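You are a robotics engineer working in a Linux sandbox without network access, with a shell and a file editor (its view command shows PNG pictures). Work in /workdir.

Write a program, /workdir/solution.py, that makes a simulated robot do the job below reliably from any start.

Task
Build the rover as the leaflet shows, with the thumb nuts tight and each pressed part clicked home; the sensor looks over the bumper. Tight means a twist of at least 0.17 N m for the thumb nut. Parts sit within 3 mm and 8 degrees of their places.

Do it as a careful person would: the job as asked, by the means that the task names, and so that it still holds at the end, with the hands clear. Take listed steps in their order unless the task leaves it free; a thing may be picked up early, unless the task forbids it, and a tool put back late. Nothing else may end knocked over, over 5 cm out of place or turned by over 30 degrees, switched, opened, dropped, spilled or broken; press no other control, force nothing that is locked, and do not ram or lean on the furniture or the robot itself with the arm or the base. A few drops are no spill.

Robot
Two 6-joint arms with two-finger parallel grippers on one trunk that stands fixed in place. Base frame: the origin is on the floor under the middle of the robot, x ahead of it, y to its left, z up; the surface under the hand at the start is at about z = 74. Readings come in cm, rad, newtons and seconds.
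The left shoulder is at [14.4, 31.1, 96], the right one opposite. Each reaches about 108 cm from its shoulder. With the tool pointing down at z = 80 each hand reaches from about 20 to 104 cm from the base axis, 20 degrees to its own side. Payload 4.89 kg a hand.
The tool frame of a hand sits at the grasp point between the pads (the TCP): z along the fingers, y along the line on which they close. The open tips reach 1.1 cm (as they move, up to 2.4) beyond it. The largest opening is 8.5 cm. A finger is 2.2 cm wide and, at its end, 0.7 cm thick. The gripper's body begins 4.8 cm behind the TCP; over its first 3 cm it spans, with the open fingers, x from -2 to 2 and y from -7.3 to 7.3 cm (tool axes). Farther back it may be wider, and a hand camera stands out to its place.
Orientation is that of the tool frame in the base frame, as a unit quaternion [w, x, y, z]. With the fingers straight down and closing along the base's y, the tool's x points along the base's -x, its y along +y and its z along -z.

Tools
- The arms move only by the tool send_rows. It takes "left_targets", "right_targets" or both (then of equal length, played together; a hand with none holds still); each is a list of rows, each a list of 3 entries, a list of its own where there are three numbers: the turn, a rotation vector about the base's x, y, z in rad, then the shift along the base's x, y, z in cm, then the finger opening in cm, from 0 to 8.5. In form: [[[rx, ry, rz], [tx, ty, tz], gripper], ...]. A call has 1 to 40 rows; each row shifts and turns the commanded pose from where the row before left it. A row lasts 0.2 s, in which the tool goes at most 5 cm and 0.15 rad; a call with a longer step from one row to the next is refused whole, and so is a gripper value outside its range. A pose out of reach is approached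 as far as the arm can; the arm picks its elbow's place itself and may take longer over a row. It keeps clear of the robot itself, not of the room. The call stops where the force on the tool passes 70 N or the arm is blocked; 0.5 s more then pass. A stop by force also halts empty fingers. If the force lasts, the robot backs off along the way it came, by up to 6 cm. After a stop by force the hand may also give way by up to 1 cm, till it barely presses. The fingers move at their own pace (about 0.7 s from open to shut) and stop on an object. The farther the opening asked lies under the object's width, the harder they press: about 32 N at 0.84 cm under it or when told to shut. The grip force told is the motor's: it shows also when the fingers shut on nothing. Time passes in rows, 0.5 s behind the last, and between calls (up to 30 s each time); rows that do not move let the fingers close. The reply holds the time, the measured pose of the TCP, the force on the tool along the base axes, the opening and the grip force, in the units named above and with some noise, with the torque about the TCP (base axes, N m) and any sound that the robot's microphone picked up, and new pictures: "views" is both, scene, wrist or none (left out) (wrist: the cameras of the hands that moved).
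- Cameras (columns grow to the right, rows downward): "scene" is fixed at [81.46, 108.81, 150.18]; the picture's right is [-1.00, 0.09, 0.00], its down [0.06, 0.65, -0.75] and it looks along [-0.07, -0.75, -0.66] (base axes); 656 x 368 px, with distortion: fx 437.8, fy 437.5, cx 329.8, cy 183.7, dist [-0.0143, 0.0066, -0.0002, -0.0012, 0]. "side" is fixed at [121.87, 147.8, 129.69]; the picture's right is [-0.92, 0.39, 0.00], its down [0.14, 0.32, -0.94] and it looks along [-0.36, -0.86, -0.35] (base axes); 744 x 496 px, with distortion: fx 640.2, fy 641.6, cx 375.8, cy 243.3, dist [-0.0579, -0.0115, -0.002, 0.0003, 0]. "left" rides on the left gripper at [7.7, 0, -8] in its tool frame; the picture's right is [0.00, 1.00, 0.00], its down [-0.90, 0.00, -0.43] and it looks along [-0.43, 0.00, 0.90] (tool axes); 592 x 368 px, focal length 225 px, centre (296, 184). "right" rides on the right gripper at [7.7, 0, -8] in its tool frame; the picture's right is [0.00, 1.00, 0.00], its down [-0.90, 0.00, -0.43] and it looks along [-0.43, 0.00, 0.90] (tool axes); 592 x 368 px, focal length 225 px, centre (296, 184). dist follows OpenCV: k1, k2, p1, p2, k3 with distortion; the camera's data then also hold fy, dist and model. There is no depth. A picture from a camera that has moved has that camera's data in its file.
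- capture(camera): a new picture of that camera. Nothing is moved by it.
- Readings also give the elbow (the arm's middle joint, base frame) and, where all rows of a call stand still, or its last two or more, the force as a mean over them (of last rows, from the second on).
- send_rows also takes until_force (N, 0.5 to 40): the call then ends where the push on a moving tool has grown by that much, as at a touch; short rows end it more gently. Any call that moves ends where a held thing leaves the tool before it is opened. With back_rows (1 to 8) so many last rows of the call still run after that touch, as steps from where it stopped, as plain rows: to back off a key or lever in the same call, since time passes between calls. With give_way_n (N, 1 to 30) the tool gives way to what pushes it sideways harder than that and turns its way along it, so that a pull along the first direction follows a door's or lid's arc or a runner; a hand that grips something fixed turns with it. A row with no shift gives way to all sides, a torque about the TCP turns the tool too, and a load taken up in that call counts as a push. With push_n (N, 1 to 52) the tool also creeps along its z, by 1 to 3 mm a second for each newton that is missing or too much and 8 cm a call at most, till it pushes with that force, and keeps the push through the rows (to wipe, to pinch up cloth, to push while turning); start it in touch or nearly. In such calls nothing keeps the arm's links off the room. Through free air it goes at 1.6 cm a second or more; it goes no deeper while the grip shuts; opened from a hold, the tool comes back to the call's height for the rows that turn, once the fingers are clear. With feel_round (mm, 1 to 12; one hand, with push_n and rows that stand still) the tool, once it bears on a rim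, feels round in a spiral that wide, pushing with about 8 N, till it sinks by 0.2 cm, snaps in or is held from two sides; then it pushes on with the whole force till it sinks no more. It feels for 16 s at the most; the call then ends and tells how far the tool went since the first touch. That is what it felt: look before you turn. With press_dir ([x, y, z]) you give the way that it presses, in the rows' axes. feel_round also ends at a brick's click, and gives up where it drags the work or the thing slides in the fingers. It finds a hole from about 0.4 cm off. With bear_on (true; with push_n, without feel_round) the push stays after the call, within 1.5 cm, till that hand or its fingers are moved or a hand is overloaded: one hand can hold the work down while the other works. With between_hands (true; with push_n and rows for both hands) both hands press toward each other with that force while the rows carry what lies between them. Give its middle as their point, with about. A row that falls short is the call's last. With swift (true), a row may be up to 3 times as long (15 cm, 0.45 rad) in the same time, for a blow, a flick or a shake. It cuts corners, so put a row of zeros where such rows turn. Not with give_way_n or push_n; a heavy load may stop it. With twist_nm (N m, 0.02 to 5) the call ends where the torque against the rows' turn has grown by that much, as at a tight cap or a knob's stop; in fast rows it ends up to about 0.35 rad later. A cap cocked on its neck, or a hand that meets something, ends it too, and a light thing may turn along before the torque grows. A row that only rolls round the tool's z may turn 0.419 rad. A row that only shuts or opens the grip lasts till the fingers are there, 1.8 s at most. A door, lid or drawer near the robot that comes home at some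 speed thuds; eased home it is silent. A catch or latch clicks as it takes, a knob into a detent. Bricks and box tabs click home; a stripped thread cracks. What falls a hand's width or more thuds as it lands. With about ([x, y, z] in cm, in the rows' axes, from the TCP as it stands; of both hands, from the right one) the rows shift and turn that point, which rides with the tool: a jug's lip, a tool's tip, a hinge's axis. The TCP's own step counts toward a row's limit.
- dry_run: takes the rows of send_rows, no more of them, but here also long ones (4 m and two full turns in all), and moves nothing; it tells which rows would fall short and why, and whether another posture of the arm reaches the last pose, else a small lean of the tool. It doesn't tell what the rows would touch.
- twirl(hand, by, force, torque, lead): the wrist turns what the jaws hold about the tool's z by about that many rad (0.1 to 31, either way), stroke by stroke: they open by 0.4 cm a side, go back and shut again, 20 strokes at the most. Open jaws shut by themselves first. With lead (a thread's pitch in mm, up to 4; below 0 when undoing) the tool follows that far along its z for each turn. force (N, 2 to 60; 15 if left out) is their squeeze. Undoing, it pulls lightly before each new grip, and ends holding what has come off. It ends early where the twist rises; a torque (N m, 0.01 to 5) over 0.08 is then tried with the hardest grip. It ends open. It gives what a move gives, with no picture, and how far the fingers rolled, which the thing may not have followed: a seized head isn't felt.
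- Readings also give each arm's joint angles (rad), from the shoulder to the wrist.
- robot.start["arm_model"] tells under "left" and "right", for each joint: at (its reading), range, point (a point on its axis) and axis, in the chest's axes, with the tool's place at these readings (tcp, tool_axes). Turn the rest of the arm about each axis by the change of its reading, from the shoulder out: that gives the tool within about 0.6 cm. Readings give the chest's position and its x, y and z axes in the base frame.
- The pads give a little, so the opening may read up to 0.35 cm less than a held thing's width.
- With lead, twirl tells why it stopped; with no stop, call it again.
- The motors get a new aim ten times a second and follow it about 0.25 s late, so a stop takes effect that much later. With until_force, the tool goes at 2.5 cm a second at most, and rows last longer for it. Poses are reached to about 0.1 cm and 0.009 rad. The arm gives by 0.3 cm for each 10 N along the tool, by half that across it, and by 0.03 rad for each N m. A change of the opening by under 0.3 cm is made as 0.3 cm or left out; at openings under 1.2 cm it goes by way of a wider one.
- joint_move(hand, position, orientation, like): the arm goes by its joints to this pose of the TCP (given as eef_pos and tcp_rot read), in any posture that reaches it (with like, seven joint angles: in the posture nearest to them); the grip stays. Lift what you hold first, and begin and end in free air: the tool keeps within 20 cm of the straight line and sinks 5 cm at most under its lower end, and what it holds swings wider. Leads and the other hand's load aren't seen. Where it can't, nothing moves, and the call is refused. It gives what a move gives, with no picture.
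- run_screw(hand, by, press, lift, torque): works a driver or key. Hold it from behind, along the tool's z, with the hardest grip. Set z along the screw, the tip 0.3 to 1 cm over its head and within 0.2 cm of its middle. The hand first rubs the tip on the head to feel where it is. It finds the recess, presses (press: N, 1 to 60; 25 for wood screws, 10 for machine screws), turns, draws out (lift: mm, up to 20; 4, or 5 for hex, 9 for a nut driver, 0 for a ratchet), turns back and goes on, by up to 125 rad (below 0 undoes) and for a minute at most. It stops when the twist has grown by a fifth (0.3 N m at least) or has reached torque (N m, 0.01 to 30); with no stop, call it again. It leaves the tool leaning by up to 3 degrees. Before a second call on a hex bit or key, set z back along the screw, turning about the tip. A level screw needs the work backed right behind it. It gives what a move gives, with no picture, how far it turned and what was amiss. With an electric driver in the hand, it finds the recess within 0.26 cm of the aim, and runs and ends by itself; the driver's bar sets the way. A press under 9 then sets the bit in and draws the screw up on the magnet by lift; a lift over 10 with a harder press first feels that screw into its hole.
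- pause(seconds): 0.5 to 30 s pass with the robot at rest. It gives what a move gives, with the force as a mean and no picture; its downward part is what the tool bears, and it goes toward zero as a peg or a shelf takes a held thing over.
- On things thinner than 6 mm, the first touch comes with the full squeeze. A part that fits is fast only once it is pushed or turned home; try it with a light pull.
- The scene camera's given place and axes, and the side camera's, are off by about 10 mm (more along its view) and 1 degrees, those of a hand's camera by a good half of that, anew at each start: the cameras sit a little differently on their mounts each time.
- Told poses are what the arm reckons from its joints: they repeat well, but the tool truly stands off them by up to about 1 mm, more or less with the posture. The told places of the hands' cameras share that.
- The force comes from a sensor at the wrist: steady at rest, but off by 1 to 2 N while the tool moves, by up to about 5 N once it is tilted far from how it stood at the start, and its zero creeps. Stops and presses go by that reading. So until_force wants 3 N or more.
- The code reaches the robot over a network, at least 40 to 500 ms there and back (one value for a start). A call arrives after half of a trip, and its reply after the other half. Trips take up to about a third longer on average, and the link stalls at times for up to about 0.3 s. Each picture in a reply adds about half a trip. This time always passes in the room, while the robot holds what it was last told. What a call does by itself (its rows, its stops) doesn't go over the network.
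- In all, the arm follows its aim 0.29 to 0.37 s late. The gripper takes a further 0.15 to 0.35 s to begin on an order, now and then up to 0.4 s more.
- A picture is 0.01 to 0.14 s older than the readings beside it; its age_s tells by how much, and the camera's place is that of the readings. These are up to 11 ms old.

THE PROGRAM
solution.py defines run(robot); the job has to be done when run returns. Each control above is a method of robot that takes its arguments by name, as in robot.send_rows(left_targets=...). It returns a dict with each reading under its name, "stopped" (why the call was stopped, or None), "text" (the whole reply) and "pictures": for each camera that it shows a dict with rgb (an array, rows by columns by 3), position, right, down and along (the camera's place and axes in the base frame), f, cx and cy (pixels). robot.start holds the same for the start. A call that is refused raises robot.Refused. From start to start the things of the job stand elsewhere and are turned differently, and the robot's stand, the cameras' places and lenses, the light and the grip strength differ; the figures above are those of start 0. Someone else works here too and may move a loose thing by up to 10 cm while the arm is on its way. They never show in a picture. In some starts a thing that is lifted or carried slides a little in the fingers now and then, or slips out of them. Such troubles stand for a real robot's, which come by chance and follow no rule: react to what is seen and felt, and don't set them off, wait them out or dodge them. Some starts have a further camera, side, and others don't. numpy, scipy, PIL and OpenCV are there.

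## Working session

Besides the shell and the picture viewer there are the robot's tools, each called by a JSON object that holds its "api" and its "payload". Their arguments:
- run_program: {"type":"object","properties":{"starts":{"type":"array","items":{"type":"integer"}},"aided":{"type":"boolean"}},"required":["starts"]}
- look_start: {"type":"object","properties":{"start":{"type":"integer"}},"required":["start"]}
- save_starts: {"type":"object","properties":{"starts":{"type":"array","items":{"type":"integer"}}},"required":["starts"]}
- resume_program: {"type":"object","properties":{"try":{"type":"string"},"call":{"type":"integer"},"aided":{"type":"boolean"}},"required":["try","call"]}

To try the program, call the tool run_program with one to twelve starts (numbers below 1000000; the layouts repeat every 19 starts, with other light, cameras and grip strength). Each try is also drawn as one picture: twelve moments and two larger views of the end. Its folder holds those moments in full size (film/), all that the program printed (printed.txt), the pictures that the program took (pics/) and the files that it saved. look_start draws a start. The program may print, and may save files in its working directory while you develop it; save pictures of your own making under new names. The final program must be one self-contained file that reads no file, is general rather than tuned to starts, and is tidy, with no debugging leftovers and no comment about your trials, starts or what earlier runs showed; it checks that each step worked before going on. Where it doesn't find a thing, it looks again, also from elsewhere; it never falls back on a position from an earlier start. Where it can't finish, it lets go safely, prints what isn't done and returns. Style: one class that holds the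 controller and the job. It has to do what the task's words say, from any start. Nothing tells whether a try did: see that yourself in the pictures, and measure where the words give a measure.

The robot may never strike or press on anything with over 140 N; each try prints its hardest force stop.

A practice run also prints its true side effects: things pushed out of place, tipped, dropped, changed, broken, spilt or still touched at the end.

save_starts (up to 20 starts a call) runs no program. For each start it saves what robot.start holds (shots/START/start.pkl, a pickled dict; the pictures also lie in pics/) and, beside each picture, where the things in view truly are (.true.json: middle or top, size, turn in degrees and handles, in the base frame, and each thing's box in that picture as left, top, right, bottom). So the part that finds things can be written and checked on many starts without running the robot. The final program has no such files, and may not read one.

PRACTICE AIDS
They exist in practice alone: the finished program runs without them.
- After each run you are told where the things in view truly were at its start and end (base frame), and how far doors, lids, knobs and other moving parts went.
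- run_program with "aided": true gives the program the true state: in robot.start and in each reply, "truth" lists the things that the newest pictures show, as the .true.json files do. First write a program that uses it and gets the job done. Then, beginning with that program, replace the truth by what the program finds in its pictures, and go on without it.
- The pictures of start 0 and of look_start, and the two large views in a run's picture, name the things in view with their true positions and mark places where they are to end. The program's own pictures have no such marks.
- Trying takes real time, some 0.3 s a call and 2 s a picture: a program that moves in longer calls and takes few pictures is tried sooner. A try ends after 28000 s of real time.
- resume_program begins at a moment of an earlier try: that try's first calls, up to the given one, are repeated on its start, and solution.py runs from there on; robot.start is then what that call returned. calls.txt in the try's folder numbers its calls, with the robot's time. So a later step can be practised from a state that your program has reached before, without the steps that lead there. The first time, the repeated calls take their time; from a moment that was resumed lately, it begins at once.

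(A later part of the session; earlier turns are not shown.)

```bash
cd /workdir && cat src/c_vision.py
```

```text
# ------------------------------------------------------------------------------------ pictures

LENS = frame((7.7, 0, -8))
LENS[:3, :3] = np.array([[0, 1, 0], [-0.9018, 0, -0.4322], [-0.4322, 0, 0.9018]]).T
TABLE_RGB = np.array([115, 152, 195])
# Ranges of hue (degrees), saturation and brightness for the colours; overexposed pixels have a brightness of their own.
ANY_HUE, GLARE = (0, 360), (1.15, 9)
COLOUR_RANGES = (
    (BLUE, (198, 228), (0.27, 0.8), (0.27, 9)), (BLUE, (150, 228), (0.08, 0.8), GLARE),
    (BLACK, ANY_HUE, (-1, 9), (-1, 0.35)),
    (GREY, ANY_HUE, (-1, 0.23), (0.33, 1.15)), (GREY, ANY_HUE, (-1, 0.1), GLARE), (GREY, (0, 80), (-1, 0.28), GLARE),
    (YELLOW, (40, 70), (0.4, 9), (0.3, 9)), (YELLOW, (42, 75), (0.15, 9), GLARE),
    (ORANGE, (6, 38), (0.38, 9), (0.25, 9)), (ORANGE, (12, 46), (0.16, 9), GLARE),
    (ORANGE, (350, 390), (0.3, 9), (0.13, 0.55)),
    (WOOD, (25, 52), (0.18, 0.78), (0.22, 9)), (WOOD, (28, 85), (0.07, 0.45), GLARE),
    (BRASS, (35, 110), (0.2, 9), (0.18, 9)), (BRASS, ANY_HUE, (-1, 0.25), (0.93, 9)),
    (BRASS, (12, 45), (0.8, 9), (0.12, 0.5)),
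    (RED, (342, 368), (0.28, 9), (0.18, 9)), (GREEN, (120, 169), (0.27, 9), (0.17, 9)),
    (TEAL, (169, 198), (0.45, 9), (0.17, 9)), (PURPLE, (243, 285), (0.24, 9), (0.22, 9)))


def tints_of(rgb, glare):
    """For each pixel and colour, how well they agree, from 0 to 255."""
    def band(offset, limits, softness):
        return np.uint8(255 * np.clip(0.5 + (np.ptp(limits) / 2 - abs(offset)) / softness, 0, 1))

    level = np.arange(256) / 255
    hue, saturation, value = cv2.split(cv2.cvtColor(np.uint8(np.minimum(rgb / 1.3, 255)), cv2.COLOR_RGB2HSV_FULL))
    value = np.where(glare, np.uint8(255), np.minimum(value, 200))
    tints = np.zeros((BRASS + 1,) + hue.shape, np.uint8)
    for colour, hues, saturations, values in COLOUR_RANGES:
        tints[colour] = np.maximum(tints[colour], np.minimum.reduce([
            cv2.LUT(hue, band(wrap(360 * level - np.mean(hues), 360) * (hues != ANY_HUE), hues, 8)),
            cv2.LUT(saturation, band(level - np.mean(saturations), saturations, 0.12)),
            cv2.LUT(value, band(1.3 * level - np.mean(values), values, 0.14))]))
    tints[BLUE] = np.maximum(tints[BLUE], glare * tints[GREY] // 2)
    return tints


def balanced(rgb, glare):
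    """The picture scaled so that the table top has its usual colour, and so that glaring white stays white."""
    hue, saturation, value = cv2.split(cv2.cvtColor(rgb, cv2.COLOR_RGB2HSV))
    table = (hue > 92) & (hue < 118) & (saturation > 50) & (value > 70)
    gain = np.ones(3)
    if (table & ~glare).sum() > 500:
        gain = TABLE_RGB / np.median(rgb[table & ~glare], axis=0)
        gain *= TABLE_RGB[0] / np.median(gain[0] * rgb[table, 0])
    return np.float32(np.where(rgb.min(2, keepdims=True) > 248, 255 * gain.max(), rgb * gain))


def make_view(picture, mount, gap):
    """A hand camera's picture; mount corrects its told frame."""
    told = frame(picture['position'])
    axes = np.array([picture['right'], picture['down'], picture['along']], float).T
    told[:3, :3] = Rotation.from_matrix(axes).as_matrix()
    glare = picture['rgb'].max(2) > 248
    rgb = balanced(np.ascontiguousarray(picture['rgb']), glare)
    tool = told @ inverse(LENS)
    return Record(told=told, tool=tool, pose=told @ mount, focal=float(picture['f']), size=np.array(rgb.shape[1::-1]),
                  centre=np.array([picture['cx'], picture['cy']]) - 0.5, rgb=rgb, tints=tints_of(rgb, glare),
                  opponent=rgb @ np.array([[.3, .5, -.17], [.59, -.42, -.33], [.11, -.08, .5]], np.float32),
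                  fingers=Record(kind='fingers', shape=finger_shape(round(gap, 1)), pose=tool))


def project(view, points):
    seen = apply(inverse(view.pose), points)
    return seen[..., :2] / np.maximum(seen[..., 2:], 0.1) * view.focal + view.centre


def rays_of(view, pixels):
    rays = np.c_[(pixels - view.centre) / view.focal, np.ones(len(pixels))]
    return (rays / np.linalg.norm(rays, axis=1, keepdims=True)) @ view.pose[:3, :3].T


def at_height(view, pixels, z):
    rays, eye = rays_of(view, pixels), view.pose[:3, 3]
    return eye + rays * (z - eye[2]) / np.minimum(rays[:, 2:], -1e-3)


def within(view, pixels, margin):
    return ((pixels > margin) & (pixels < view.size - 1 - margin)).all(-1)


def trace(view, pixels, things):
    """What the rays of the pixels meet first: its distance, index, solid, colour and normal."""
    rays, eye, n = rays_of(view, pixels), view.pose[:3, 3], len(pixels)
    met = Record(depth=np.full(n, np.inf), index=np.full(n, -1), solid=np.full(n, -1),
                 colour=np.full(n, BLUE), normal=np.zeros((n, 3)))
    for k, thing in enumerate(things):
        shape, axes = thing.shape, thing.pose[:3, :3]
        toward = apply(thing.pose, shape.middle) - eye
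        near = np.flatnonzero(toward @ toward - (rays @ toward) ** 2 < shape.radius ** 2)
        if len(near):
            depth, solid, plane = cast(shape, (eye - thing.pose[:3, 3]) @ axes, rays[near] @ axes)
            hit = depth < met.depth[near]
            near, solid = near[hit], solid[hit]
            met.depth[near], met.index[near], met.solid[near] = depth[hit], k, solid
            met.colour[near], met.normal[near] = shape.colours[solid], shape.planes[plane[hit], :3] @ axes.T
    return met


def tint(view, colours, pixels):
    """How well (0 to 1) the pixels agree with the colours."""
    u, v = np.moveaxis(np.clip(np.rint(pixels), 0, view.size - 1).astype(int), -1, 0)
    return view.tints[colours, v, u] / 255


# ------------------------------------------------------------------------------------ fitting by edges

def expected_edges(view, thing, others):
    """Points on the edges of the thing that the view should show, with their normals."""
    shape = thing.shape
    eye = apply(inverse(thing.pose), view.pose[:3, 3])
    facing = (shape.planes[:, :3] @ eye > shape.planes[:, 3])[shape.faces]
    rim = facing[:, 0] != facing[:, 1]
    edge = np.flatnonzero(rim | (facing.all(1) & shape.sharp))
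    ends = project(view, apply(thing.pose, shape.ends[edge]))
    length = np.linalg.norm(ends[:, 1] - ends[:, 0], axis=1) + 1e-6
    run = np.cumsum(np.minimum(length, 700))
    marks = np.arange(0, run[-1], 2.5)
    k = np.searchsorted(run, marks)
    edge, share = edge[k], (run[k] - marks) / np.minimum(length[k], 700)
    points = apply(thing.pose, shape.ends[edge, 1] + share[:, None] * (shape.ends[edge, 0] - shape.ends[edge, 1]))
    pixels = project(view, points)
    normal = (ends[k, 1] - ends[k, 0])[:, ::-1] * [1, -1] / length[k, None]
    middle = project(view, apply(thing.pose, shape.middles[shape.owner[edge]]))
    normal *= np.where(((pixels - middle) * normal).sum(1) < 0, -1, 1)[:, None]
    things = [thing, view.fingers] + [other for other in others if other is not thing]
    inner, outer = (trace(view, pixels + 0.6 * s * normal, things) for s in SIDES)
    inner_own, outer_own = ((met.index == 0) & (met.solid == shape.owner[edge]) for met in (inner, outer))
    behind = outer.depth > np.linalg.norm(points - view.pose[:3, 3], axis=1) - 0.15
    alike = inner.colour == outer.colour
    keep = (within(view, pixels, 4) & inner_own & np.where(rim[edge], behind, outer_own)
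            & ~(alike & ((inner.normal * outer.normal).sum(1) > 0.6)))
    return Record(view=view, points=points[keep], pixels=pixels[keep], normal=normal[keep],
                  inner=inner.colour[keep], outer=outer.colour[keep], trust=np.where(alike[keep], 0.35, 1.0))


def search_edges(edges, reach):
    """Rate each half pixel along the normals as the place of the edge."""
    steps = np.arange(-reach - 2, reach + 2.1, 0.5)
    normal = edges.normal[:, None]
    line = edges.pixels[:, None] + steps[:, None] * normal
    profile = sum(cv2.remap(edges.view.opponent, (line + k * normal[..., ::-1] * [1, -1]).astype(np.float32), None,
                            cv2.INTER_LINEAR, borderMode=cv2.BORDER_REPLICATE) for k in (-1, 0, 1)) / 6
    step = np.linalg.norm(profile[:, 3:-1] + profile[:, 4:] - profile[:, 1:-3] - profile[:, :-4], axis=2)
    before, here, after = step[:, :-2], step[:, 1:-1], step[:, 2:]
    peak = (here > before) & (here >= after)
    strongest = cv2.dilate(here, np.ones((1, 11), np.uint8))
    line = line[:, 3:-3]
    colours = ((0.25 + 0.75 * tint(edges.view, edges.inner[:, None], line - 2 * normal))
               * (0.5 + 0.5 * tint(edges.view, edges.outer[:, None], line + 2 * normal)))
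    edges.place = steps[3:-3] + peak * 0.25 * (after - before) / np.maximum(2 * here - before - after, 1e-3)
    edges.score = peak * colours * here ** 2 / (here ** 2 + 12 ** 2) * (here / (strongest + 1e-3)) ** 0.7


def edge_gradient(edges, origin):
    """Shift of the points along their normals for a step of the frame origin and of the camera."""
    view = edges.view
    seen = apply(inverse(view.pose), edges.points)
    slant = (edges.normal * seen[:, :2]).sum(1) / seen[:, 2]
    by_camera = np.c_[edges.normal, -slant] * view.focal / seen[:, 2:]
    by_thing = by_camera @ view.pose[:3, :3].T @ origin[:3, :3]
    return np.c_[by_thing, np.cross(apply(inverse(origin), edges.points), by_thing),
                 -by_camera, -np.cross(seen, by_camera)]


def gather_edges(thing, views, others, origin, blur):
    """The edge candidates of a thing in all views, or None where it doesn't show."""
    found = [expected_edges(view, thing, others) for view in views if in_sight(view, thing)]
    found = [edges for edges in found if len(edges.points)]
    if not found:
        return None
    for edges in found:
        search_edges(edges, max(2, round(2.5 * blur)))
        edges.gradient = edge_gradient(edges, origin)
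    return Record(**{name: np.concatenate([getattr(edges, name) for edges in found])
                     for name in ('place', 'score', 'trust', 'gradient')})


def fit(things, views, others, freedom, blurs=(3, 1.5, 0.8), axes=None, calibrate=False):
    """Move the things till their edges lie on those in the views, and note each one's support.

    freedom tells how far they may be off along and about the axes (the base's if left out),
    blurs how far in pixels in each round. With calibrate the camera's mount is fitted too.
    """
    origins = [frame(apply(thing.pose, thing.shape.middle)) if axes is None else axes for thing in things]
    stiffness = (np.r_[np.tile(freedom, len(things)), calibrate * np.repeat([0.7, 0.02], 3)] + 1e-6) ** -2
    total = np.zeros(len(stiffness))
    for blur in blurs:
        gathered = [gather_edges(thing, views, others, origin, blur) for thing, origin in zip(things, origins)]
        step = np.zeros(len(stiffness))
        for _ in range(5):
            matrix, pull = np.diag(stiffness), -stiffness * (total + step)
            for k, (thing, edges) in enumerate(zip(things, gathered)):
                thing.support = thing.evidence = 0.0
                if edges is not None:
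                    own = np.r_[6 * k:6 * k + 6, -6:0]
                    gaps = edges.place - (edges.gradient @ step[own])[:, None]
                    weights = edges.score * np.exp(-0.5 * (gaps / blur) ** 2)
                    best = np.arange(len(gaps)), weights.argmax(1)
                    weighted = edges.gradient.T * (weights[best] * edges.trust)
                    matrix[np.ix_(own, own)] += weighted @ edges.gradient
                    pull[own] += weighted @ gaps[best]
                    thing.support = np.average(weights[best], weights=edges.trust)
                    thing.evidence = max((weights[best] - SEEN) @ edges.trust, 0)
            step += np.linalg.solve(matrix, pull)
        total += step
        steps = [frame(*twist) for twist in step.reshape(-1, 2, 3)]
        for k, thing in enumerate(things):
            thing.pose = origins[k] @ steps[k] @ inverse(origins[k]) @ thing.pose
            origins[k] = origins[k] @ steps[k]
        for view in views if calibrate else ():
            view.pose = view.pose @ steps[-1]


# ------------------------------------------------------------------------------------ finding by colours

# For each kind: its most telling colour, and that colour's height and area.
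SIGNS = {
    'chassis': (BLACK, 2.0, 45), 'deck': (PURPLE, 2.0, 170), 'full rack': (WOOD, 0.6, 60), 'bumper': (RED, 1.5, 30),
    'battery': (GREEN, 1.5, 18), 'controller': (GREY, 1.5, 22), 'sensor': (TEAL, 1.8, 10), 'motor': (YELLOW, 1.5, 7),
    'beacon': (ORANGE, 2.3, 5), 'clip': (ORANGE, 2.5, 10), 'antenna': (BLACK, 3.5, 4), 'nut': (BRASS, 0.9, 5),
    'spacer': (GREY, 2.0, 5), 'wheel': (BLACK, 2.8, 16)}
ON_TABLE = np.array([1, 1, 0, 0, 0, 0.3])
ANYHOW = np.array([1, 1, 1, 0.3, 0.3, 0.3])
# The likeness by which a thing is found beyond doubt, is taken if nothing better turns up, and is worth a closer look.
LIKELY, POSSIBLE, FAINT = 0.52, 0.3, 0.2
# The least support by which a thing is still seen.
SEEN = 0.2


def pixel_box(view, thing, margin=0):
    pixels = project(view, apply(thing.pose, thing.shape.corners))
    return (np.clip(pixels.min(0) - margin, 0, view.size - 1).astype(int),
            np.clip(pixels.max(0) + margin, 0, view.size - 1).astype(int))


def in_sight(view, thing):
    low, high = pixel_box(view, thing)
    return (high > low).all() and apply(inverse(view.pose) @ thing.pose, thing.shape.middle)[2] > 2


def covered(view, things):
    """Mask of the pixels that these things take up, with a small margin."""
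    mask = np.zeros(view.size[::-1], np.uint8)
    for thing in things:
        for rings in thing.shape.rings:
            points = apply(thing.pose, rings.reshape(-1, 3))
            ahead = apply(inverse(view.pose), points)[:, 2] > 0.5
            if ahead.sum() > 2:
                cv2.fillConvexPoly(mask, cv2.convexHull(np.int32(project(view, points[ahead]))), 1)
    return cv2.dilate(mask, np.ones((5, 5), np.uint8)) > 0


def template(view, thing):
    """Points on the thing as the view should show it, with colour and weight, and points around it."""
    corners = project(view, apply(thing.pose, thing.shape.corners))
    step = max(1.0, np.sqrt(np.prod(np.ptp(corners, axis=0))) / 26)
    low, high = corners.min(0) - 3 * step, corners.max(0) + 3 * step
    grid = np.stack(np.meshgrid(*[np.arange(a, b, max(step, (b - a) / 80)) for a, b in zip(low, high)]), -1)
    pixels = grid.reshape(-1, 2)
    met = trace(view, pixels, [thing])
    inside = met.index == 0
    mask = np.uint8(inside.reshape(grid.shape[:2]))
    around = (cv2.dilate(mask, np.ones((5, 5), np.uint8)) > cv2.dilate(mask, cv2.getStructuringElement(
        cv2.MORPH_CROSS, (3, 3)))).ravel()
    depth = np.where(inside, met.depth, np.median(met.depth[inside]) if inside.any() else 1)
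    points = view.pose[:3, 3] + rays_of(view, pixels) * depth[:, None]
    colours = met.colour[inside]
    weights = np.bincount(colours)[colours] ** -0.5
    return Record(points=points[inside], colours=colours, weights=weights / max(weights.sum(), 1e-6),
                  around=points[around])


def showing(view, hidden, pixels):
    u, v = np.moveaxis(np.clip(pixels, 0, view.size - 1).astype(int), -1, 0)
    return within(view, pixels, 0) & ~hidden[v, u]


def likeness(view, hidden, pattern, shifts):
    """How much each shift of a template looks like it (at best 1), and the share of it that shows."""
    inside, around = (project(view, points + shifts[:, None]) for points in (pattern.points, pattern.around))
    weights, free = showing(view, hidden, inside) * pattern.weights, showing(view, hidden, around)
    agreement = (tint(view, pattern.colours, inside) * weights).sum(1) + 0.45 * (1 - weights.sum(1))
    clutter = np.where(free, 1 - tint(view, BLUE, around), 0.3).sum(1) / max(len(pattern.around), 1)
    return agreement - 0.6 * clutter, weights.sum(1)


def on_table(view, hidden, place, radius):
    """Whether enough table top shows around the place."""
    ring = [[*place[:2], TABLE_HEIGHT] + radius * along(a) for a in np.arange(16) * TURN / 16]
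    pixels = project(view, ring)
    shown = showing(view, hidden, pixels)
    return tint(view, BLUE, pixels[shown]).sum() > 0.4 * max(shown.sum(), 4)


def square(reach, steps):
    return np.array(list(product(*[np.linspace(-reach, reach, steps)] * 2, [0])))


def colour_patches(view, hidden, colour, height, area):
    """Where, at a height, lie the patches of a colour that could cover about this area (cm2)."""
    mask = np.uint8((cv2.blur(view.tints[colour], (3, 3)) > 140) & ~hidden)
    _, _, stats, middles = cv2.connectedComponentsWithStats(mask)
    places = at_height(view, middles[1:], TABLE_HEIGHT + height)
    away = np.linalg.norm(places - view.pose[:3, 3], axis=1)
    share = stats[1:, cv2.CC_STAT_AREA] * (away / view.focal) ** 2 / area
    return places[(away < 65) & (share > 0.15) & (share < 12)]


def likeliest(things, count=None):
    return sorted(things, key=lambda thing: -thing.likeness)[:count]


def best_match(views, masks, guesses, shifts):
    """Give each guess the shift by which it looks most like the views; gives the likeliest of them."""
    for thing in guesses:
        scores = np.mean([likeness(view, hidden, template(view, thing), shifts)[0]
                          for view, hidden in zip(views, masks)], axis=0)
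        thing.pose, thing.likeness = shifted(thing.pose, shifts[scores.argmax()]), scores.max()
    return likeliest(guesses)[0]


def spun(thing, angles):
    """Copies of the thing, turned by these angles about the upright line through its centre."""
    return [placed(thing, upright(*centre_of(thing), a) @ frame(-centre_of(thing)) @ thing.pose) for a in angles]


def rate(thing, views, masks):
    """The thing's likeness over all views, the nearer ones counting more."""
    shifts = square(0.25, 3)
    total = weights = 0.0
    for view, hidden in zip(views, masks):
        if in_sight(view, thing):
            scores, shown = likeness(view, hidden, template(view, thing), shifts)
            weight = (shown[4] * 30 / distance(view.pose, thing.pose)) ** 2
            total, weights = total + weight * scores.max(), weights + weight
    return total / (weights + 0.03)


def match_near(view, hidden, kind, place, known):
    """The best fits of a thing that stands near the place: one for each way round."""
    shape, period = SHAPES[kind], YAW_PERIODS[kind]
    foot = TABLE_HEIGHT + {'deck': DECK_RISER, 'wheel': shape.corners[-1, 2]}.get(kind, 0)
    guess = make_thing(kind, frame([*(place - shape.middle)[:2], foot]))
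    guesses = spun(guess, np.arange(0, max(period, 0.1), TURN / 20))
    rough = best_match([view], [hidden], guesses, square(0.55 * shape.radius, 7))
    for half_turn in np.arange(0, max(period, 0.1), np.pi) if rough.likeness > 0.25 else ():
        guesses = spun(rough, half_turn + (np.linspace(-0.16, 0.16, 5) if period else np.zeros(1)))
        thing = make_thing(kind, best_match([view], [hidden], guesses, square(0.15 * shape.radius, 7)).pose)
        fit([thing], [view], known, ON_TABLE)
        yield thing


def find(kind, views, known):
    """Upright things of a kind that the views show beside the known ones, the likeliest first."""
    radius, found = SHAPES[kind].radius, []
    masks = [covered(view, known + [view.fingers]) for view in views]
    for view, hidden in zip(views, masks):
        for place in colour_patches(view, hidden, *SIGNS[kind]):
            settled = any(np.linalg.norm(place - centre_of(f)) < 0.7 * radius and f.likeness > 0.65 for f in found)
            if settled or not on_table(view, hidden, place, radius + 1):
                continue
            for thing in match_near(view, hidden, kind, place, known):
                fit([thing], views, known, ON_TABLE)
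                thing.likeness = 0.6 * rate(thing, views, masks) + 0.5 * thing.support
                found.append(thing)
    kept = []
    for thing in likeliest(found):
        if all(np.linalg.norm(centre_of(other) - centre_of(thing)) > max(0.8 * radius, 1.5) for other in kept):
            kept.append(thing)
    return kept


def find_leaflet(views, known, near):
    """The leaflet, facing the robot: paper above a straight foot with table before and beside it."""
    widths, heights = np.linspace(-19.5, 19.5, 9), (2, 5, 8)
    face = [(x, 0.55 * z, z) for x, z in product(widths, heights)]
    table = [(x, -1.5, 0) for x in widths] + [(22.5 * s, 0.55 * z, z) for s, z in product(SIDES, heights)]
    colours = np.repeat([GREY, BLUE], [len(face), len(table)])
    weights = np.repeat([1, 2], [len(face), len(table)])
    masks = [covered(view, known + [view.fingers]) for view in views]
    pose = upright(*near[:2], TABLE_HEIGHT, heading(near) - TURN / 4)
    for shifts, angles in ((square(40, 41), np.linspace(-1.5, 1.5, 25)), (square(3, 9), np.linspace(-0.15, 0.15, 9))):
        scores = np.zeros((len(angles), len(shifts)))
        for (k, angle), (view, hidden) in product(enumerate(angles), zip(views, masks)):
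            pixels = project(view, apply(pose @ frame(turn=angle * Z), face + table) + shifts[:, None])
            scores[k] += ((tint(view, colours, pixels) - 0.6) * showing(view, hidden, pixels)) @ weights
        k, n = np.unravel_index(scores.argmax(), scores.shape)
        pose = shifted(pose @ frame(turn=angles[k] * Z), shifts[n])
    leaflet = make_thing('leaflet', pose)
    fit([leaflet], views, known, 2 * ON_TABLE, (8, 4, 2))
    return leaflet


# ------------------------------------------------------------------------------------ finding strays

def rendered(view, things, step):
    """What the fingers (index 0) and the things put into each block of step x step pixels."""
    grid = np.stack(np.meshgrid(*[np.arange(0, size, step) + (step - 1) / 2 for size in view.size]), -1)
    met = trace(view, grid.reshape(-1, 2), [view.fingers] + things)
    return Record(pixels=grid, **{name: getattr(met, name).reshape(grid.shape[:2])
                                  for name in ('depth', 'index', 'colour')})


def vanished(view, things):
    """The parts in whose places the view shows bare table instead of their telling colour."""
    met = rendered(view, things, 3)
    bare = tint(view, BLUE, met.pixels)
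    for k, thing in enumerate(things):
        if thing.kind in SIGNS and within(view, project(view, centre_of(thing)), 10):
            own = np.uint8((met.index == k + 1) & (met.colour == SIGNS[thing.kind][0]))
            core = cv2.erode(own, np.ones((3, 3), np.uint8)) > 0
            if core.sum() > 6 and bare[core].mean() > 0.55:
                yield thing


def against(view, known):
    """The view with the known things counted as table top and their distances noted, blind at fingers and leaflet."""
    met = rendered(view, known, 2)
    blind = np.isin(met.index, [0] + [k + 1 for k, thing in enumerate(known) if thing.kind == 'leaflet'])
    depth, colours, blind = (cv2.resize(np.float32(layer), view.size, interpolation=cv2.INTER_NEAREST)
                             for layer in (np.minimum(met.depth, 999), met.colour, blind))
    depth[cv2.dilate(blind, np.ones((9, 9), np.uint8)) > 0] = 0
    tints = view.tints.copy()
    for colour in range(len(tints)):
        expected = cv2.dilate(np.uint8(colours == colour), np.ones((7, 7), np.uint8))
        tints[BLUE] = np.maximum(tints[BLUE], view.tints[colour] * expected)
    tints[:, depth == 0] = 0
    return Record(**{**vars(view), 'tints': tints, 'depth': depth})


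def background(view, radius):
    """Mask of what is neither table top nor a patch on it narrower than a disc of this radius in pixels."""
    bare = np.pad(cv2.blur(view.tints[BLUE], (5, 5)) > 128, radius)
    wide = cv2.distanceTransform(np.uint8(~bare), cv2.DIST_L2, 3) > radius
    return cv2.distanceTransform(np.uint8(~wide), cv2.DIST_L2, 3)[radius:-radius, radius:-radius] < radius + 2


def stray_places(kind, views, near):
    """The likeliest points at which the views agree on a patch of this kind's colour that nothing explains."""
    colour, _, area = SIGNS[kind]
    points = (square(18, 61)[:, None] + np.outer(np.arange(0.7, 9, 0.5), Z)).reshape(-1, 3) + [*near[:2], TABLE_HEIGHT]
    votes = []
    for view in views:
        scale = view.focal / np.linalg.norm(view.pose[:3, 3] - near)
        stray = np.minimum(view.tints[colour], 255 - view.tints[BLUE])
        stray[background(view, int((SHAPES[kind].radius + 1) * scale))] = 0
        stray = cv2.GaussianBlur(np.float32(stray), (0, 0), 0.35 * np.sqrt(area) * scale)
        pixels = project(view, points)
        u, v = np.clip(np.rint(pixels), 0, view.size - 1).astype(int).T
        votes.append(stray[v, u] * within(view, pixels, 0))
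    votes = np.sort(votes, axis=0)
    score = (votes.sum(0) - 0.6 * votes[-1]) * (votes[-2] > 20)
    for _ in range(3):
        if score.any():
            place = points[score.argmax()]
            score[np.linalg.norm((points - place) * [1, 1, 0.4], axis=1) < SHAPES[kind].radius + 1] = 0
            yield place


def lying_at(kind, place, views, masks):
    """For each way up that the part may lie, its two likeliest headings, with its telling colour at the place."""
    shape = SHAPES[kind]
    heart = np.average(shape.middles, axis=0, weights=(shape.colours == SIGNS[kind][0]) * shape.radii ** 2)
    spins = np.arange(4 if YAW_PERIODS[kind] else 1) * TURN / 4
    for tilt, spin in [(0, 0), (np.pi, 0), *product(np.radians([45, 90, 135]), spins)]:
        lying = frame(turn=tilt * X) @ frame(turn=spin * Z) @ frame(-heart)
        guesses = [make_thing(kind, upright(*place, yaw) @ lying) for yaw in np.arange(20) * TURN / 20]
        shifts = square(min(0.5 * shape.radius, 1.6), 5)
        best_match(views, masks, guesses, np.vstack([shifts, shifts - above_table(guesses[0]) * Z]))
        yield from likeliest(guesses, 2)


def settle(thing, views, known):
    """Fit a thing that may lie anyhow, and make it level or grounded where it nearly is."""
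    fit([thing], views, known, ANYHOW, (6, 3, 1.5, 0.8))
    thing.pose = righted(thing.kind, thing.pose, Z)
    if np.linalg.norm(thing.pose[:2, 2]) * thing.shape.radius < 0.5:
        thing.pose = levelled(thing)
    if above_table(thing) < 0.3:
        thing.pose = grounded(thing)
    fit([thing], views, known, ON_TABLE, (1.5, 0.8))


def find_stray(kind, views, known, near):
    """The likeliest pose near a point of a part that may have toppled or lie on something; or None."""
    def masks_at(point):
        return [view.depth < np.linalg.norm(view.pose[:3, 3] - point) - 0.3 * SHAPES[kind].radius for view in plain]

    def assess(guesses):
        for thing in guesses:
            settle(thing, views, known)
            looks = rate(thing, plain, masks_at(centre_of(thing)))
            floats = above_table(thing) > 0.3 and room_around(thing, cloud, 1) > 0.6
            thing.likeness = 0.6 * looks + 0.5 * thing.support - 0.2 * floats
        return guesses

    plain = [against(view, known) for view in views]
    cloud = cloud_of([thing for thing in known if thing.kind != 'leaflet'])
    found = assess(find(kind, views, known)[:2])
    for place in stray_places(kind, plain, near):
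        found = likeliest(found + assess(likeliest(lying_at(kind, place, plain, masks_at(place)), 12)))
        if found[0].likeness > LIKELY:
            break
    found += assess([twin for thing in likeliest(found, 1) for twin in spun(thing, [np.pi])])
    # Of poses that look much alike, the one that explains the most edges is the better.
    most = max([1.0] + [thing.evidence for thing in found])
    return max((thing for thing in found if thing.likeness > FAINT), default=None,
               key=lambda thing: thing.likeness + 0.3 * thing.evidence / most)
```

```bash
cd /workdir && cat src/d_arm.py
```

```text
# ------------------------------------------------------------------------------------ the arms

SHOULDERS = {'left': np.array([6.0, 42.0, 96.0]), 'right': np.array([6.0, -42.0, 96.0])}
UPPER_ARM, FOREARM, WRIST_OFFSET, WRIST_LINK, TOOL_LENGTH = 42.5, 39.2, 13.4, 10.0, 24.2
ARM_RADIUS = 6.0
# The height that the bulky joint at the end of the forearm keeps above the table.
KNEE_HEIGHT = 12.0


def posture(hand, tool):
    """The arm at this tool pose: reach to spare, roll and bend of the wrist, and points along it."""
    mirror = np.array([1, 1 if hand == 'left' else -1, 1])
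    wrist = (apply(tool, -TOOL_LENGTH * Z) - SHOULDERS[hand]) * mirror
    plane = frame(turn=(heading(wrist) + np.arcsin(WRIST_OFFSET / max(np.hypot(*wrist[:2]), 20))) * Z)[:3, :3]
    wrist, axes = wrist @ plane, plane.T @ (tool[:3, :3] * np.outer(mirror, mirror))
    link = unit([-axes[2, 2], 0, axes[0, 2]])
    knee = (wrist - WRIST_LINK * link) * [1, 0, 1]
    stretch = np.linalg.norm(knee)
    bend = np.arccos(min(1, (stretch ** 2 + UPPER_ARM ** 2 - FOREARM ** 2) / (2 * stretch * UPPER_ARM)))
    elbow = UPPER_ARM * apply(frame(turn=-bend * Y), knee / stretch)
    chain = np.array([elbow, knee, wrist - WRIST_LINK * link, wrist, wrist + 9 * axes[:, 2]])
    return Record(spare=UPPER_ARM + FOREARM - stretch, askew=abs(axes[1, 2]),
                  roll=np.arctan2(link @ axes[:, 1], -link @ axes[:, 0]) * mirror[1],
                  chain=chain @ plane.T * mirror + SHOULDERS[hand])


def reachable(hand, tool, spare=0.8):
    arm = posture(hand, tool)
    return spare < arm.spare < 60 and abs(arm.roll) < 2.9 and arm.askew < 0.9


@lru_cache(maxsize=None)
def gripper_shape(gap):
    """The fingers as they are, and the body and the camera with a margin."""
    return make_shape(*finger_solids(gap), block(BLACK, 2.1, 4.1, (-9.5, -4.8)),
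                      turned(BLACK, [(-16, 4.4), (-8.5, 4.4)], sides=10),
                      block(BLACK, (-6.2, 10.8), 2.8, (-12.5, -7.2)))


@lru_cache(maxsize=None)
def tips_shape(gap):
    return make_shape(*list(finger_solids(gap))[::4])


def clearance(hand, tool, gap, cloud, enough=1.0):
    """The room that gripper and arm keep from the table and the points, up to what is enough."""
    gripper = Record(shape=gripper_shape(round(gap, 1)), pose=tool)
    chain = posture(hand, tool).chain
    room = min(room_around(gripper, cloud, enough), chain[1, 2] - KNEE_HEIGHT - TABLE_HEIGHT,
               above_table(gripper) + 0.75 * (above_table(gripper) > 0.2))
    high = cloud[cloud[:, 2] > chain[:, 2].min() - ARM_RADIUS - enough]
    for a, b in zip(chain, chain[1:]) if len(high) else ():
        share = np.clip((high - a) @ (b - a) / ((b - a) @ (b - a)), 0, 1)
        room = min(room, np.linalg.norm(high - a - np.outer(share, b - a), axis=1).min() - ARM_RADIUS)
    return room


def route(hand, start, goal, stride):
    """Poses from start to goal, a row apart; the tool rolls the way that the wrist allows."""
    swing = turn_between(start[:3, 2], goal[:3, 2])
    roll = turn_of(inverse(frame(turn=swing) @ start) @ goal)[2]
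    allowed = posture(hand, goal).roll - posture(hand, start).roll
    roll = allowed + wrap(roll - allowed)
    count = int(np.ceil(max(distance(start, goal) / stride, np.hypot(np.linalg.norm(swing), roll) / 0.145, 1)))
    poses = []
    for share in np.arange(1, count + 1) / count:
        poses.append(frame(turn=share * swing) @ start @ frame(turn=share * roll * Z))
        poses[-1][:3, 3] = (1 - share) * start[:3, 3] + share * goal[:3, 3]
    return poses


def drawn_in(hand, tool, spare):
    """The tool moved toward the shoulder till the arm has this much reach to spare."""
    return shifted(tool, min(posture(hand, tool).spare - spare, 0) * along(outward(hand, tool[:3, 3])))


def pointing(yaw, lean=0.0):
    """The tool pointing down, but leaning toward yaw, with the camera on the far side from that."""
    return frame(turn=yaw * Z) @ frame(turn=(np.pi - lean) * Y)


def backed(tool, way):
    """The tool drawn back along its fingers."""
    return tool @ frame(-way * Z)


def vantage(point, away, yaw, lean):
    """The tool pose from which the camera sees the point, clear of the fingers, from so far away."""
    tool = pointing(yaw, lean)
    return shifted(tool, point - apply(tool @ LENS, away * unit([0, -0.15, 1])))


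def outward(hand, point):
    return heading(point - SHOULDERS[hand])


# ------------------------------------------------------------------------------------ grips

def pinch(width, middle, turns, seating=None, bites=(1.2, 0.9, 0.6, 0.3), aside=0.6):
    """Two faces to hold a part by: across its y axis, turned by any one of the turns.

    A bite is how far the finger tips go past the middle. The seating one is for putting the
    part in its place; a pinch without it only serves to carry the part. Leaning fingers may
    also grip so far aside, which keeps their corners off the table.
    """
    return Record(width=width, frames=[frame(middle, turn) for turn in turns], seating=seating, bites=bites,
                  asides=(0, -aside, aside))


# How far the tool can tilt near the table: at all, and with the camera underneath.
MOST_TILT, MOST_TILT_ON_CAMERA = 1.05, 0.7
ACROSS, ENDWISE = [0 * Z], [TURN / 4 * Z]
ALL_ROUND = np.outer(np.radians(range(0, 180, 15)), Z)
PINCHES = {
    'motor': [pinch(2.4, (0.45, 0, 1.5), ACROSS, 0.3), pinch(2.4, (-1.7, 0, 1.0), ACROSS),
              pinch(6.75, (0, 0, 1.2), ENDWISE, bites=(0.7, 0.4))],
    'clip': [pinch(4.2, (0, 0, 2.3), ACROSS, 0.4), *[pinch(1.8, (0, 1.3 * s, 2.4), ENDWISE) for s in SIDES]],
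    'wheel': [pinch(5.6, (0, 0, 0), ACROSS, 0.9),
              *[pinch(5.6, (0.4 * s, 0, 0), np.outer(np.radians(range(-90, 90, 5)), X), bites=(0.8, 0.4, 0.2))
                for s in SIDES],
              pinch(1.8, (0, 0, 0), ENDWISE, bites=(0.3, -0.4, -1.0, -1.5, -2.0))],
    'bumper': [pinch(2.2, (0, 0, 1.2), ACROSS, 0.7),
               *[pinch(2.2, (x, 0, 1.1), [0 * X, TURN / 4 * X], bites=(0.7, -0.5)) for x in (0, -2.5, 2.5)]],
    'battery': [pinch(7.0, (0, 0, 1.4), ENDWISE, 0.35), *[pinch(3.4, (x, 0, 1.3), ACROSS) for x in (0, -1.3, 1.3)]],
    'spacer': [pinch(1.6, (0, 0, 2.4), ALL_ROUND, 0.4)],
    'deck': [pinch(1.2, (0, 0.3, 0.95), ACROSS, 0.4)],
    'nut': [pinch(2.5, (0, 0, 0.75), ALL_ROUND, 0.5, bites=(0.9, 0.6, 0.3, 0.1), aside=0.9)],
    'sensor': [pinch(4.2, (0, 0, 1.9), ENDWISE, 0.4), pinch(2.1, (0, -0.25, 1.8), ACROSS)],
    'controller': [pinch(4.8, (0, 0, 1.1), ACROSS, 0.6), pinch(5.6, (0, 0, 1.1), ENDWISE, 0.6)],
    'antenna': [pinch(1.45, (0, 0, 2.8), ALL_ROUND, 1.6)],
    'beacon': [pinch(2.2, (0, 0, 1.2), ALL_ROUND, 0.8), pinch(2.2, (0, 0, 1.8), ALL_ROUND)],
}


def grips_of(faces, base, bite, pitch=0.0, aside=0.0, play=1.3):
    """Tool poses, in the part's frame, that take a pinch at a pitch about its axis, either way round."""
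    pose = base @ frame(turn=(np.pi + pitch) * Y) @ frame((aside, 0, bite - finger_tip(faces.width)))
    return [Record(pose=pose @ frame(turn=side * Z), width=faces.width,
                   opening=min(faces.width + play, 8.5), release=min(faces.width + 0.7, 8.5)) for side in (0, np.pi)]


def lean_of(tool):
    return float(np.arccos(np.clip(-tool[2, 2], -1, 1)))


def grip_cost(tool, gap, cloud, least):
    """How awkward it is to come down into this pose; inf where it can't be done."""
    if not all(reachable('left', backed(tool, way), 0.2) for way in (0, 4)):
        return np.inf
    arm = posture('left', tool)
    room = min(clearance('left', backed(tool, way), gap, cloud) for way in (0, 1.5, 3.5))
    return 2 * (1 - room) + 0.1 * arm.roll ** 2 + 0.6 * max(1.5 - arm.spare, 0) if room > least else np.inf


def seating_grips(part, target, cloud):
    """The best grip to pick the part up by, and the same as it is to be at the target; or None."""
    options = []
    alike = YAW_PERIODS[part.kind] < TURN
    for faces in PINCHES[part.kind]:
        if faces.seating and stands(part):
            grips = [grip for base in faces.frames for grip in grips_of(faces, base, faces.seating)]
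            picks = [grip_cost(part.pose @ grip.pose, grip.opening, cloud, 0.3) for grip in grips]
            places = [grip_cost(target @ grip.pose, grip.release, cloud, 0.05) for grip in grips]
            options += [(picks[i] + places[k], grips[i], grips[k])
                        for i, k in product(range(len(grips)), repeat=2) if alike or i == k]
    cost, pick, place = min(options, key=lambda option: option[0], default=(np.inf, None, None))
    return (pick, place) if cost < np.inf else None


def landing(kind, in_hand, gap):
    """How a held part can be set down on its foot, or else on a side: the cost, and the tool's tilt."""
    axes, size = righted(kind, in_hand, -Z)[:3, :3], np.ptp(SHAPES[kind].corners, axis=0)
    options = []
    for top in np.vstack([np.eye(3), -np.eye(3)]):
        wanted = turn_between(axes @ top, -Z)
        tilt = wanted / max(1, np.linalg.norm(wanted) / MOST_TILT, -wanted[1] / MOST_TILT_ON_CAMERA)
        tool = pointing(0.0) @ frame(turn=tilt)
        up = tool[2, :3] @ axes / size
        if up @ top > 1.2 * np.abs(up - top * (up @ top)).max():
            fall = (above_table(Record(shape=SHAPES[kind], pose=tool @ in_hand))
                    - above_table(Record(shape=gripper_shape(gap), pose=tool)))
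            options.append((np.arccos(top[2]) + 2 * np.linalg.norm(wanted - tilt) + max(fall, 0), tilt))
    return min(options, key=lambda option: option[0], default=(TURN, np.zeros(3)))


def carrying_grip(part, cloud, play=1.3, least=0.2):
    """A grip, leaning as little as may be, to pick the part up by and set it down upright; or None."""
    options = []
    for rank, faces in enumerate(PINCHES[part.kind]):
        for base, pitch in product(faces.frames, np.radians(range(-180, 180, 5))):
            tool = part.pose @ base @ frame(turn=(np.pi + pitch) * Y)
            lean, shallow = lean_of(tool), backed(tool, finger_tip(faces.width) - min(faces.bites))
            if lean < MOST_TILT + 0.05 and posture('left', shallow).spare > -0.3:
                options += [(2 * lean + 0.8 * (1.2 - bite) + 0.6 * abs(aside) + 0.3 * min(rank, 1),
                             (faces, base, bite, pitch, aside, play))
                            for bite, aside in product(faces.bites, faces.asides if lean > 0.4 else (0,))]
    best = (np.inf, None)
    near = cloud[np.linalg.norm(cloud - centre_of(part), axis=1) < part.shape.radius + 2]
    for cost, choice in sorted(options, key=lambda option: option[0]):
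        if cost >= best[0]:
            break
        grips = grips_of(*choice)
        tips = Record(shape=tips_shape(grips[0].opening), pose=part.pose @ grips[0].pose)
        for grip in grips if above_table(tips) > 0.2 and room_around(tips, near, 0.3) > least else ():
            tool = part.pose @ grip.pose
            if reachable('left', tool, 0.2) and above_table(Record(shape=gripper_shape(grip.width), pose=tool)) > 0.2:
                total = cost + 4 * landing(part.kind, inverse(grip.pose), grip.width)[0]
                total += grip_cost(tool, grip.opening, cloud, least) if total < best[0] else 0
                best = min(best, (total, grip), key=lambda option: option[0])
    return best[1]


def touching(point, cloud):
    """The handiest tool pose in which the shut finger tips rest on the point; or None."""
    best = (np.inf, None)
    for lean, yaw in product((0, 0.35, -0.35, 0.7, -0.7, -MOST_TILT), np.arange(24) * TURN / 24):
        tool = pointing(yaw, lean)
        tool = shifted(tool, point - apply(tool, [1.1 * np.sign(lean), 0, finger_tip(0)]))
        if 4 * abs(lean) < best[0]:
            best = min(best, (4 * abs(lean) + grip_cost(tool, 0, cloud, 0.1), tool), key=lambda option: option[0])
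    return best[1]


def summit(part):
    """Of the highest points of a part, the one most nearly over its centre."""
    points = cloud_of([part])
    points = points[points[:, 2] > points[:, 2].max() - 0.1]
    return points[np.linalg.norm((points - centre_of(part))[:, :2], axis=1).argmin()]


def drag_for(part, tool, cloud, on_top):
    """The level shift that drags the part, with the tool on it, into the open and within reach; or None."""
    def merit(shift):
        reach = np.linalg.norm((centre_of(part) + shift - SHOULDERS['left'])[:2])
        return room(shift) - 0.4 * max(reach - 90, 0) - 0.05 * np.linalg.norm(shift)

    def room(shift):
        return room_around(placed(part, shifted(part.pose, shift)), cloud, 5)

    best, least = (merit(0 * Z) + 0.3, None), min(room(0 * Z) - 0.15, 0.4)
    for angle in np.arange(24) * TURN / 24:
        for shift in np.outer(np.arange(1, 13), along(angle)):
            hand = shifted(tool, shift)
            if (room(shift) < least or not on_top(centre_of(part) + shift)
                    or not reachable('left', hand, 0.2) or clearance('left', hand, 0, cloud) < 0.1):
                break
            best = max(best, (merit(shift), shift), key=lambda option: option[0])
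    return best[1]
```

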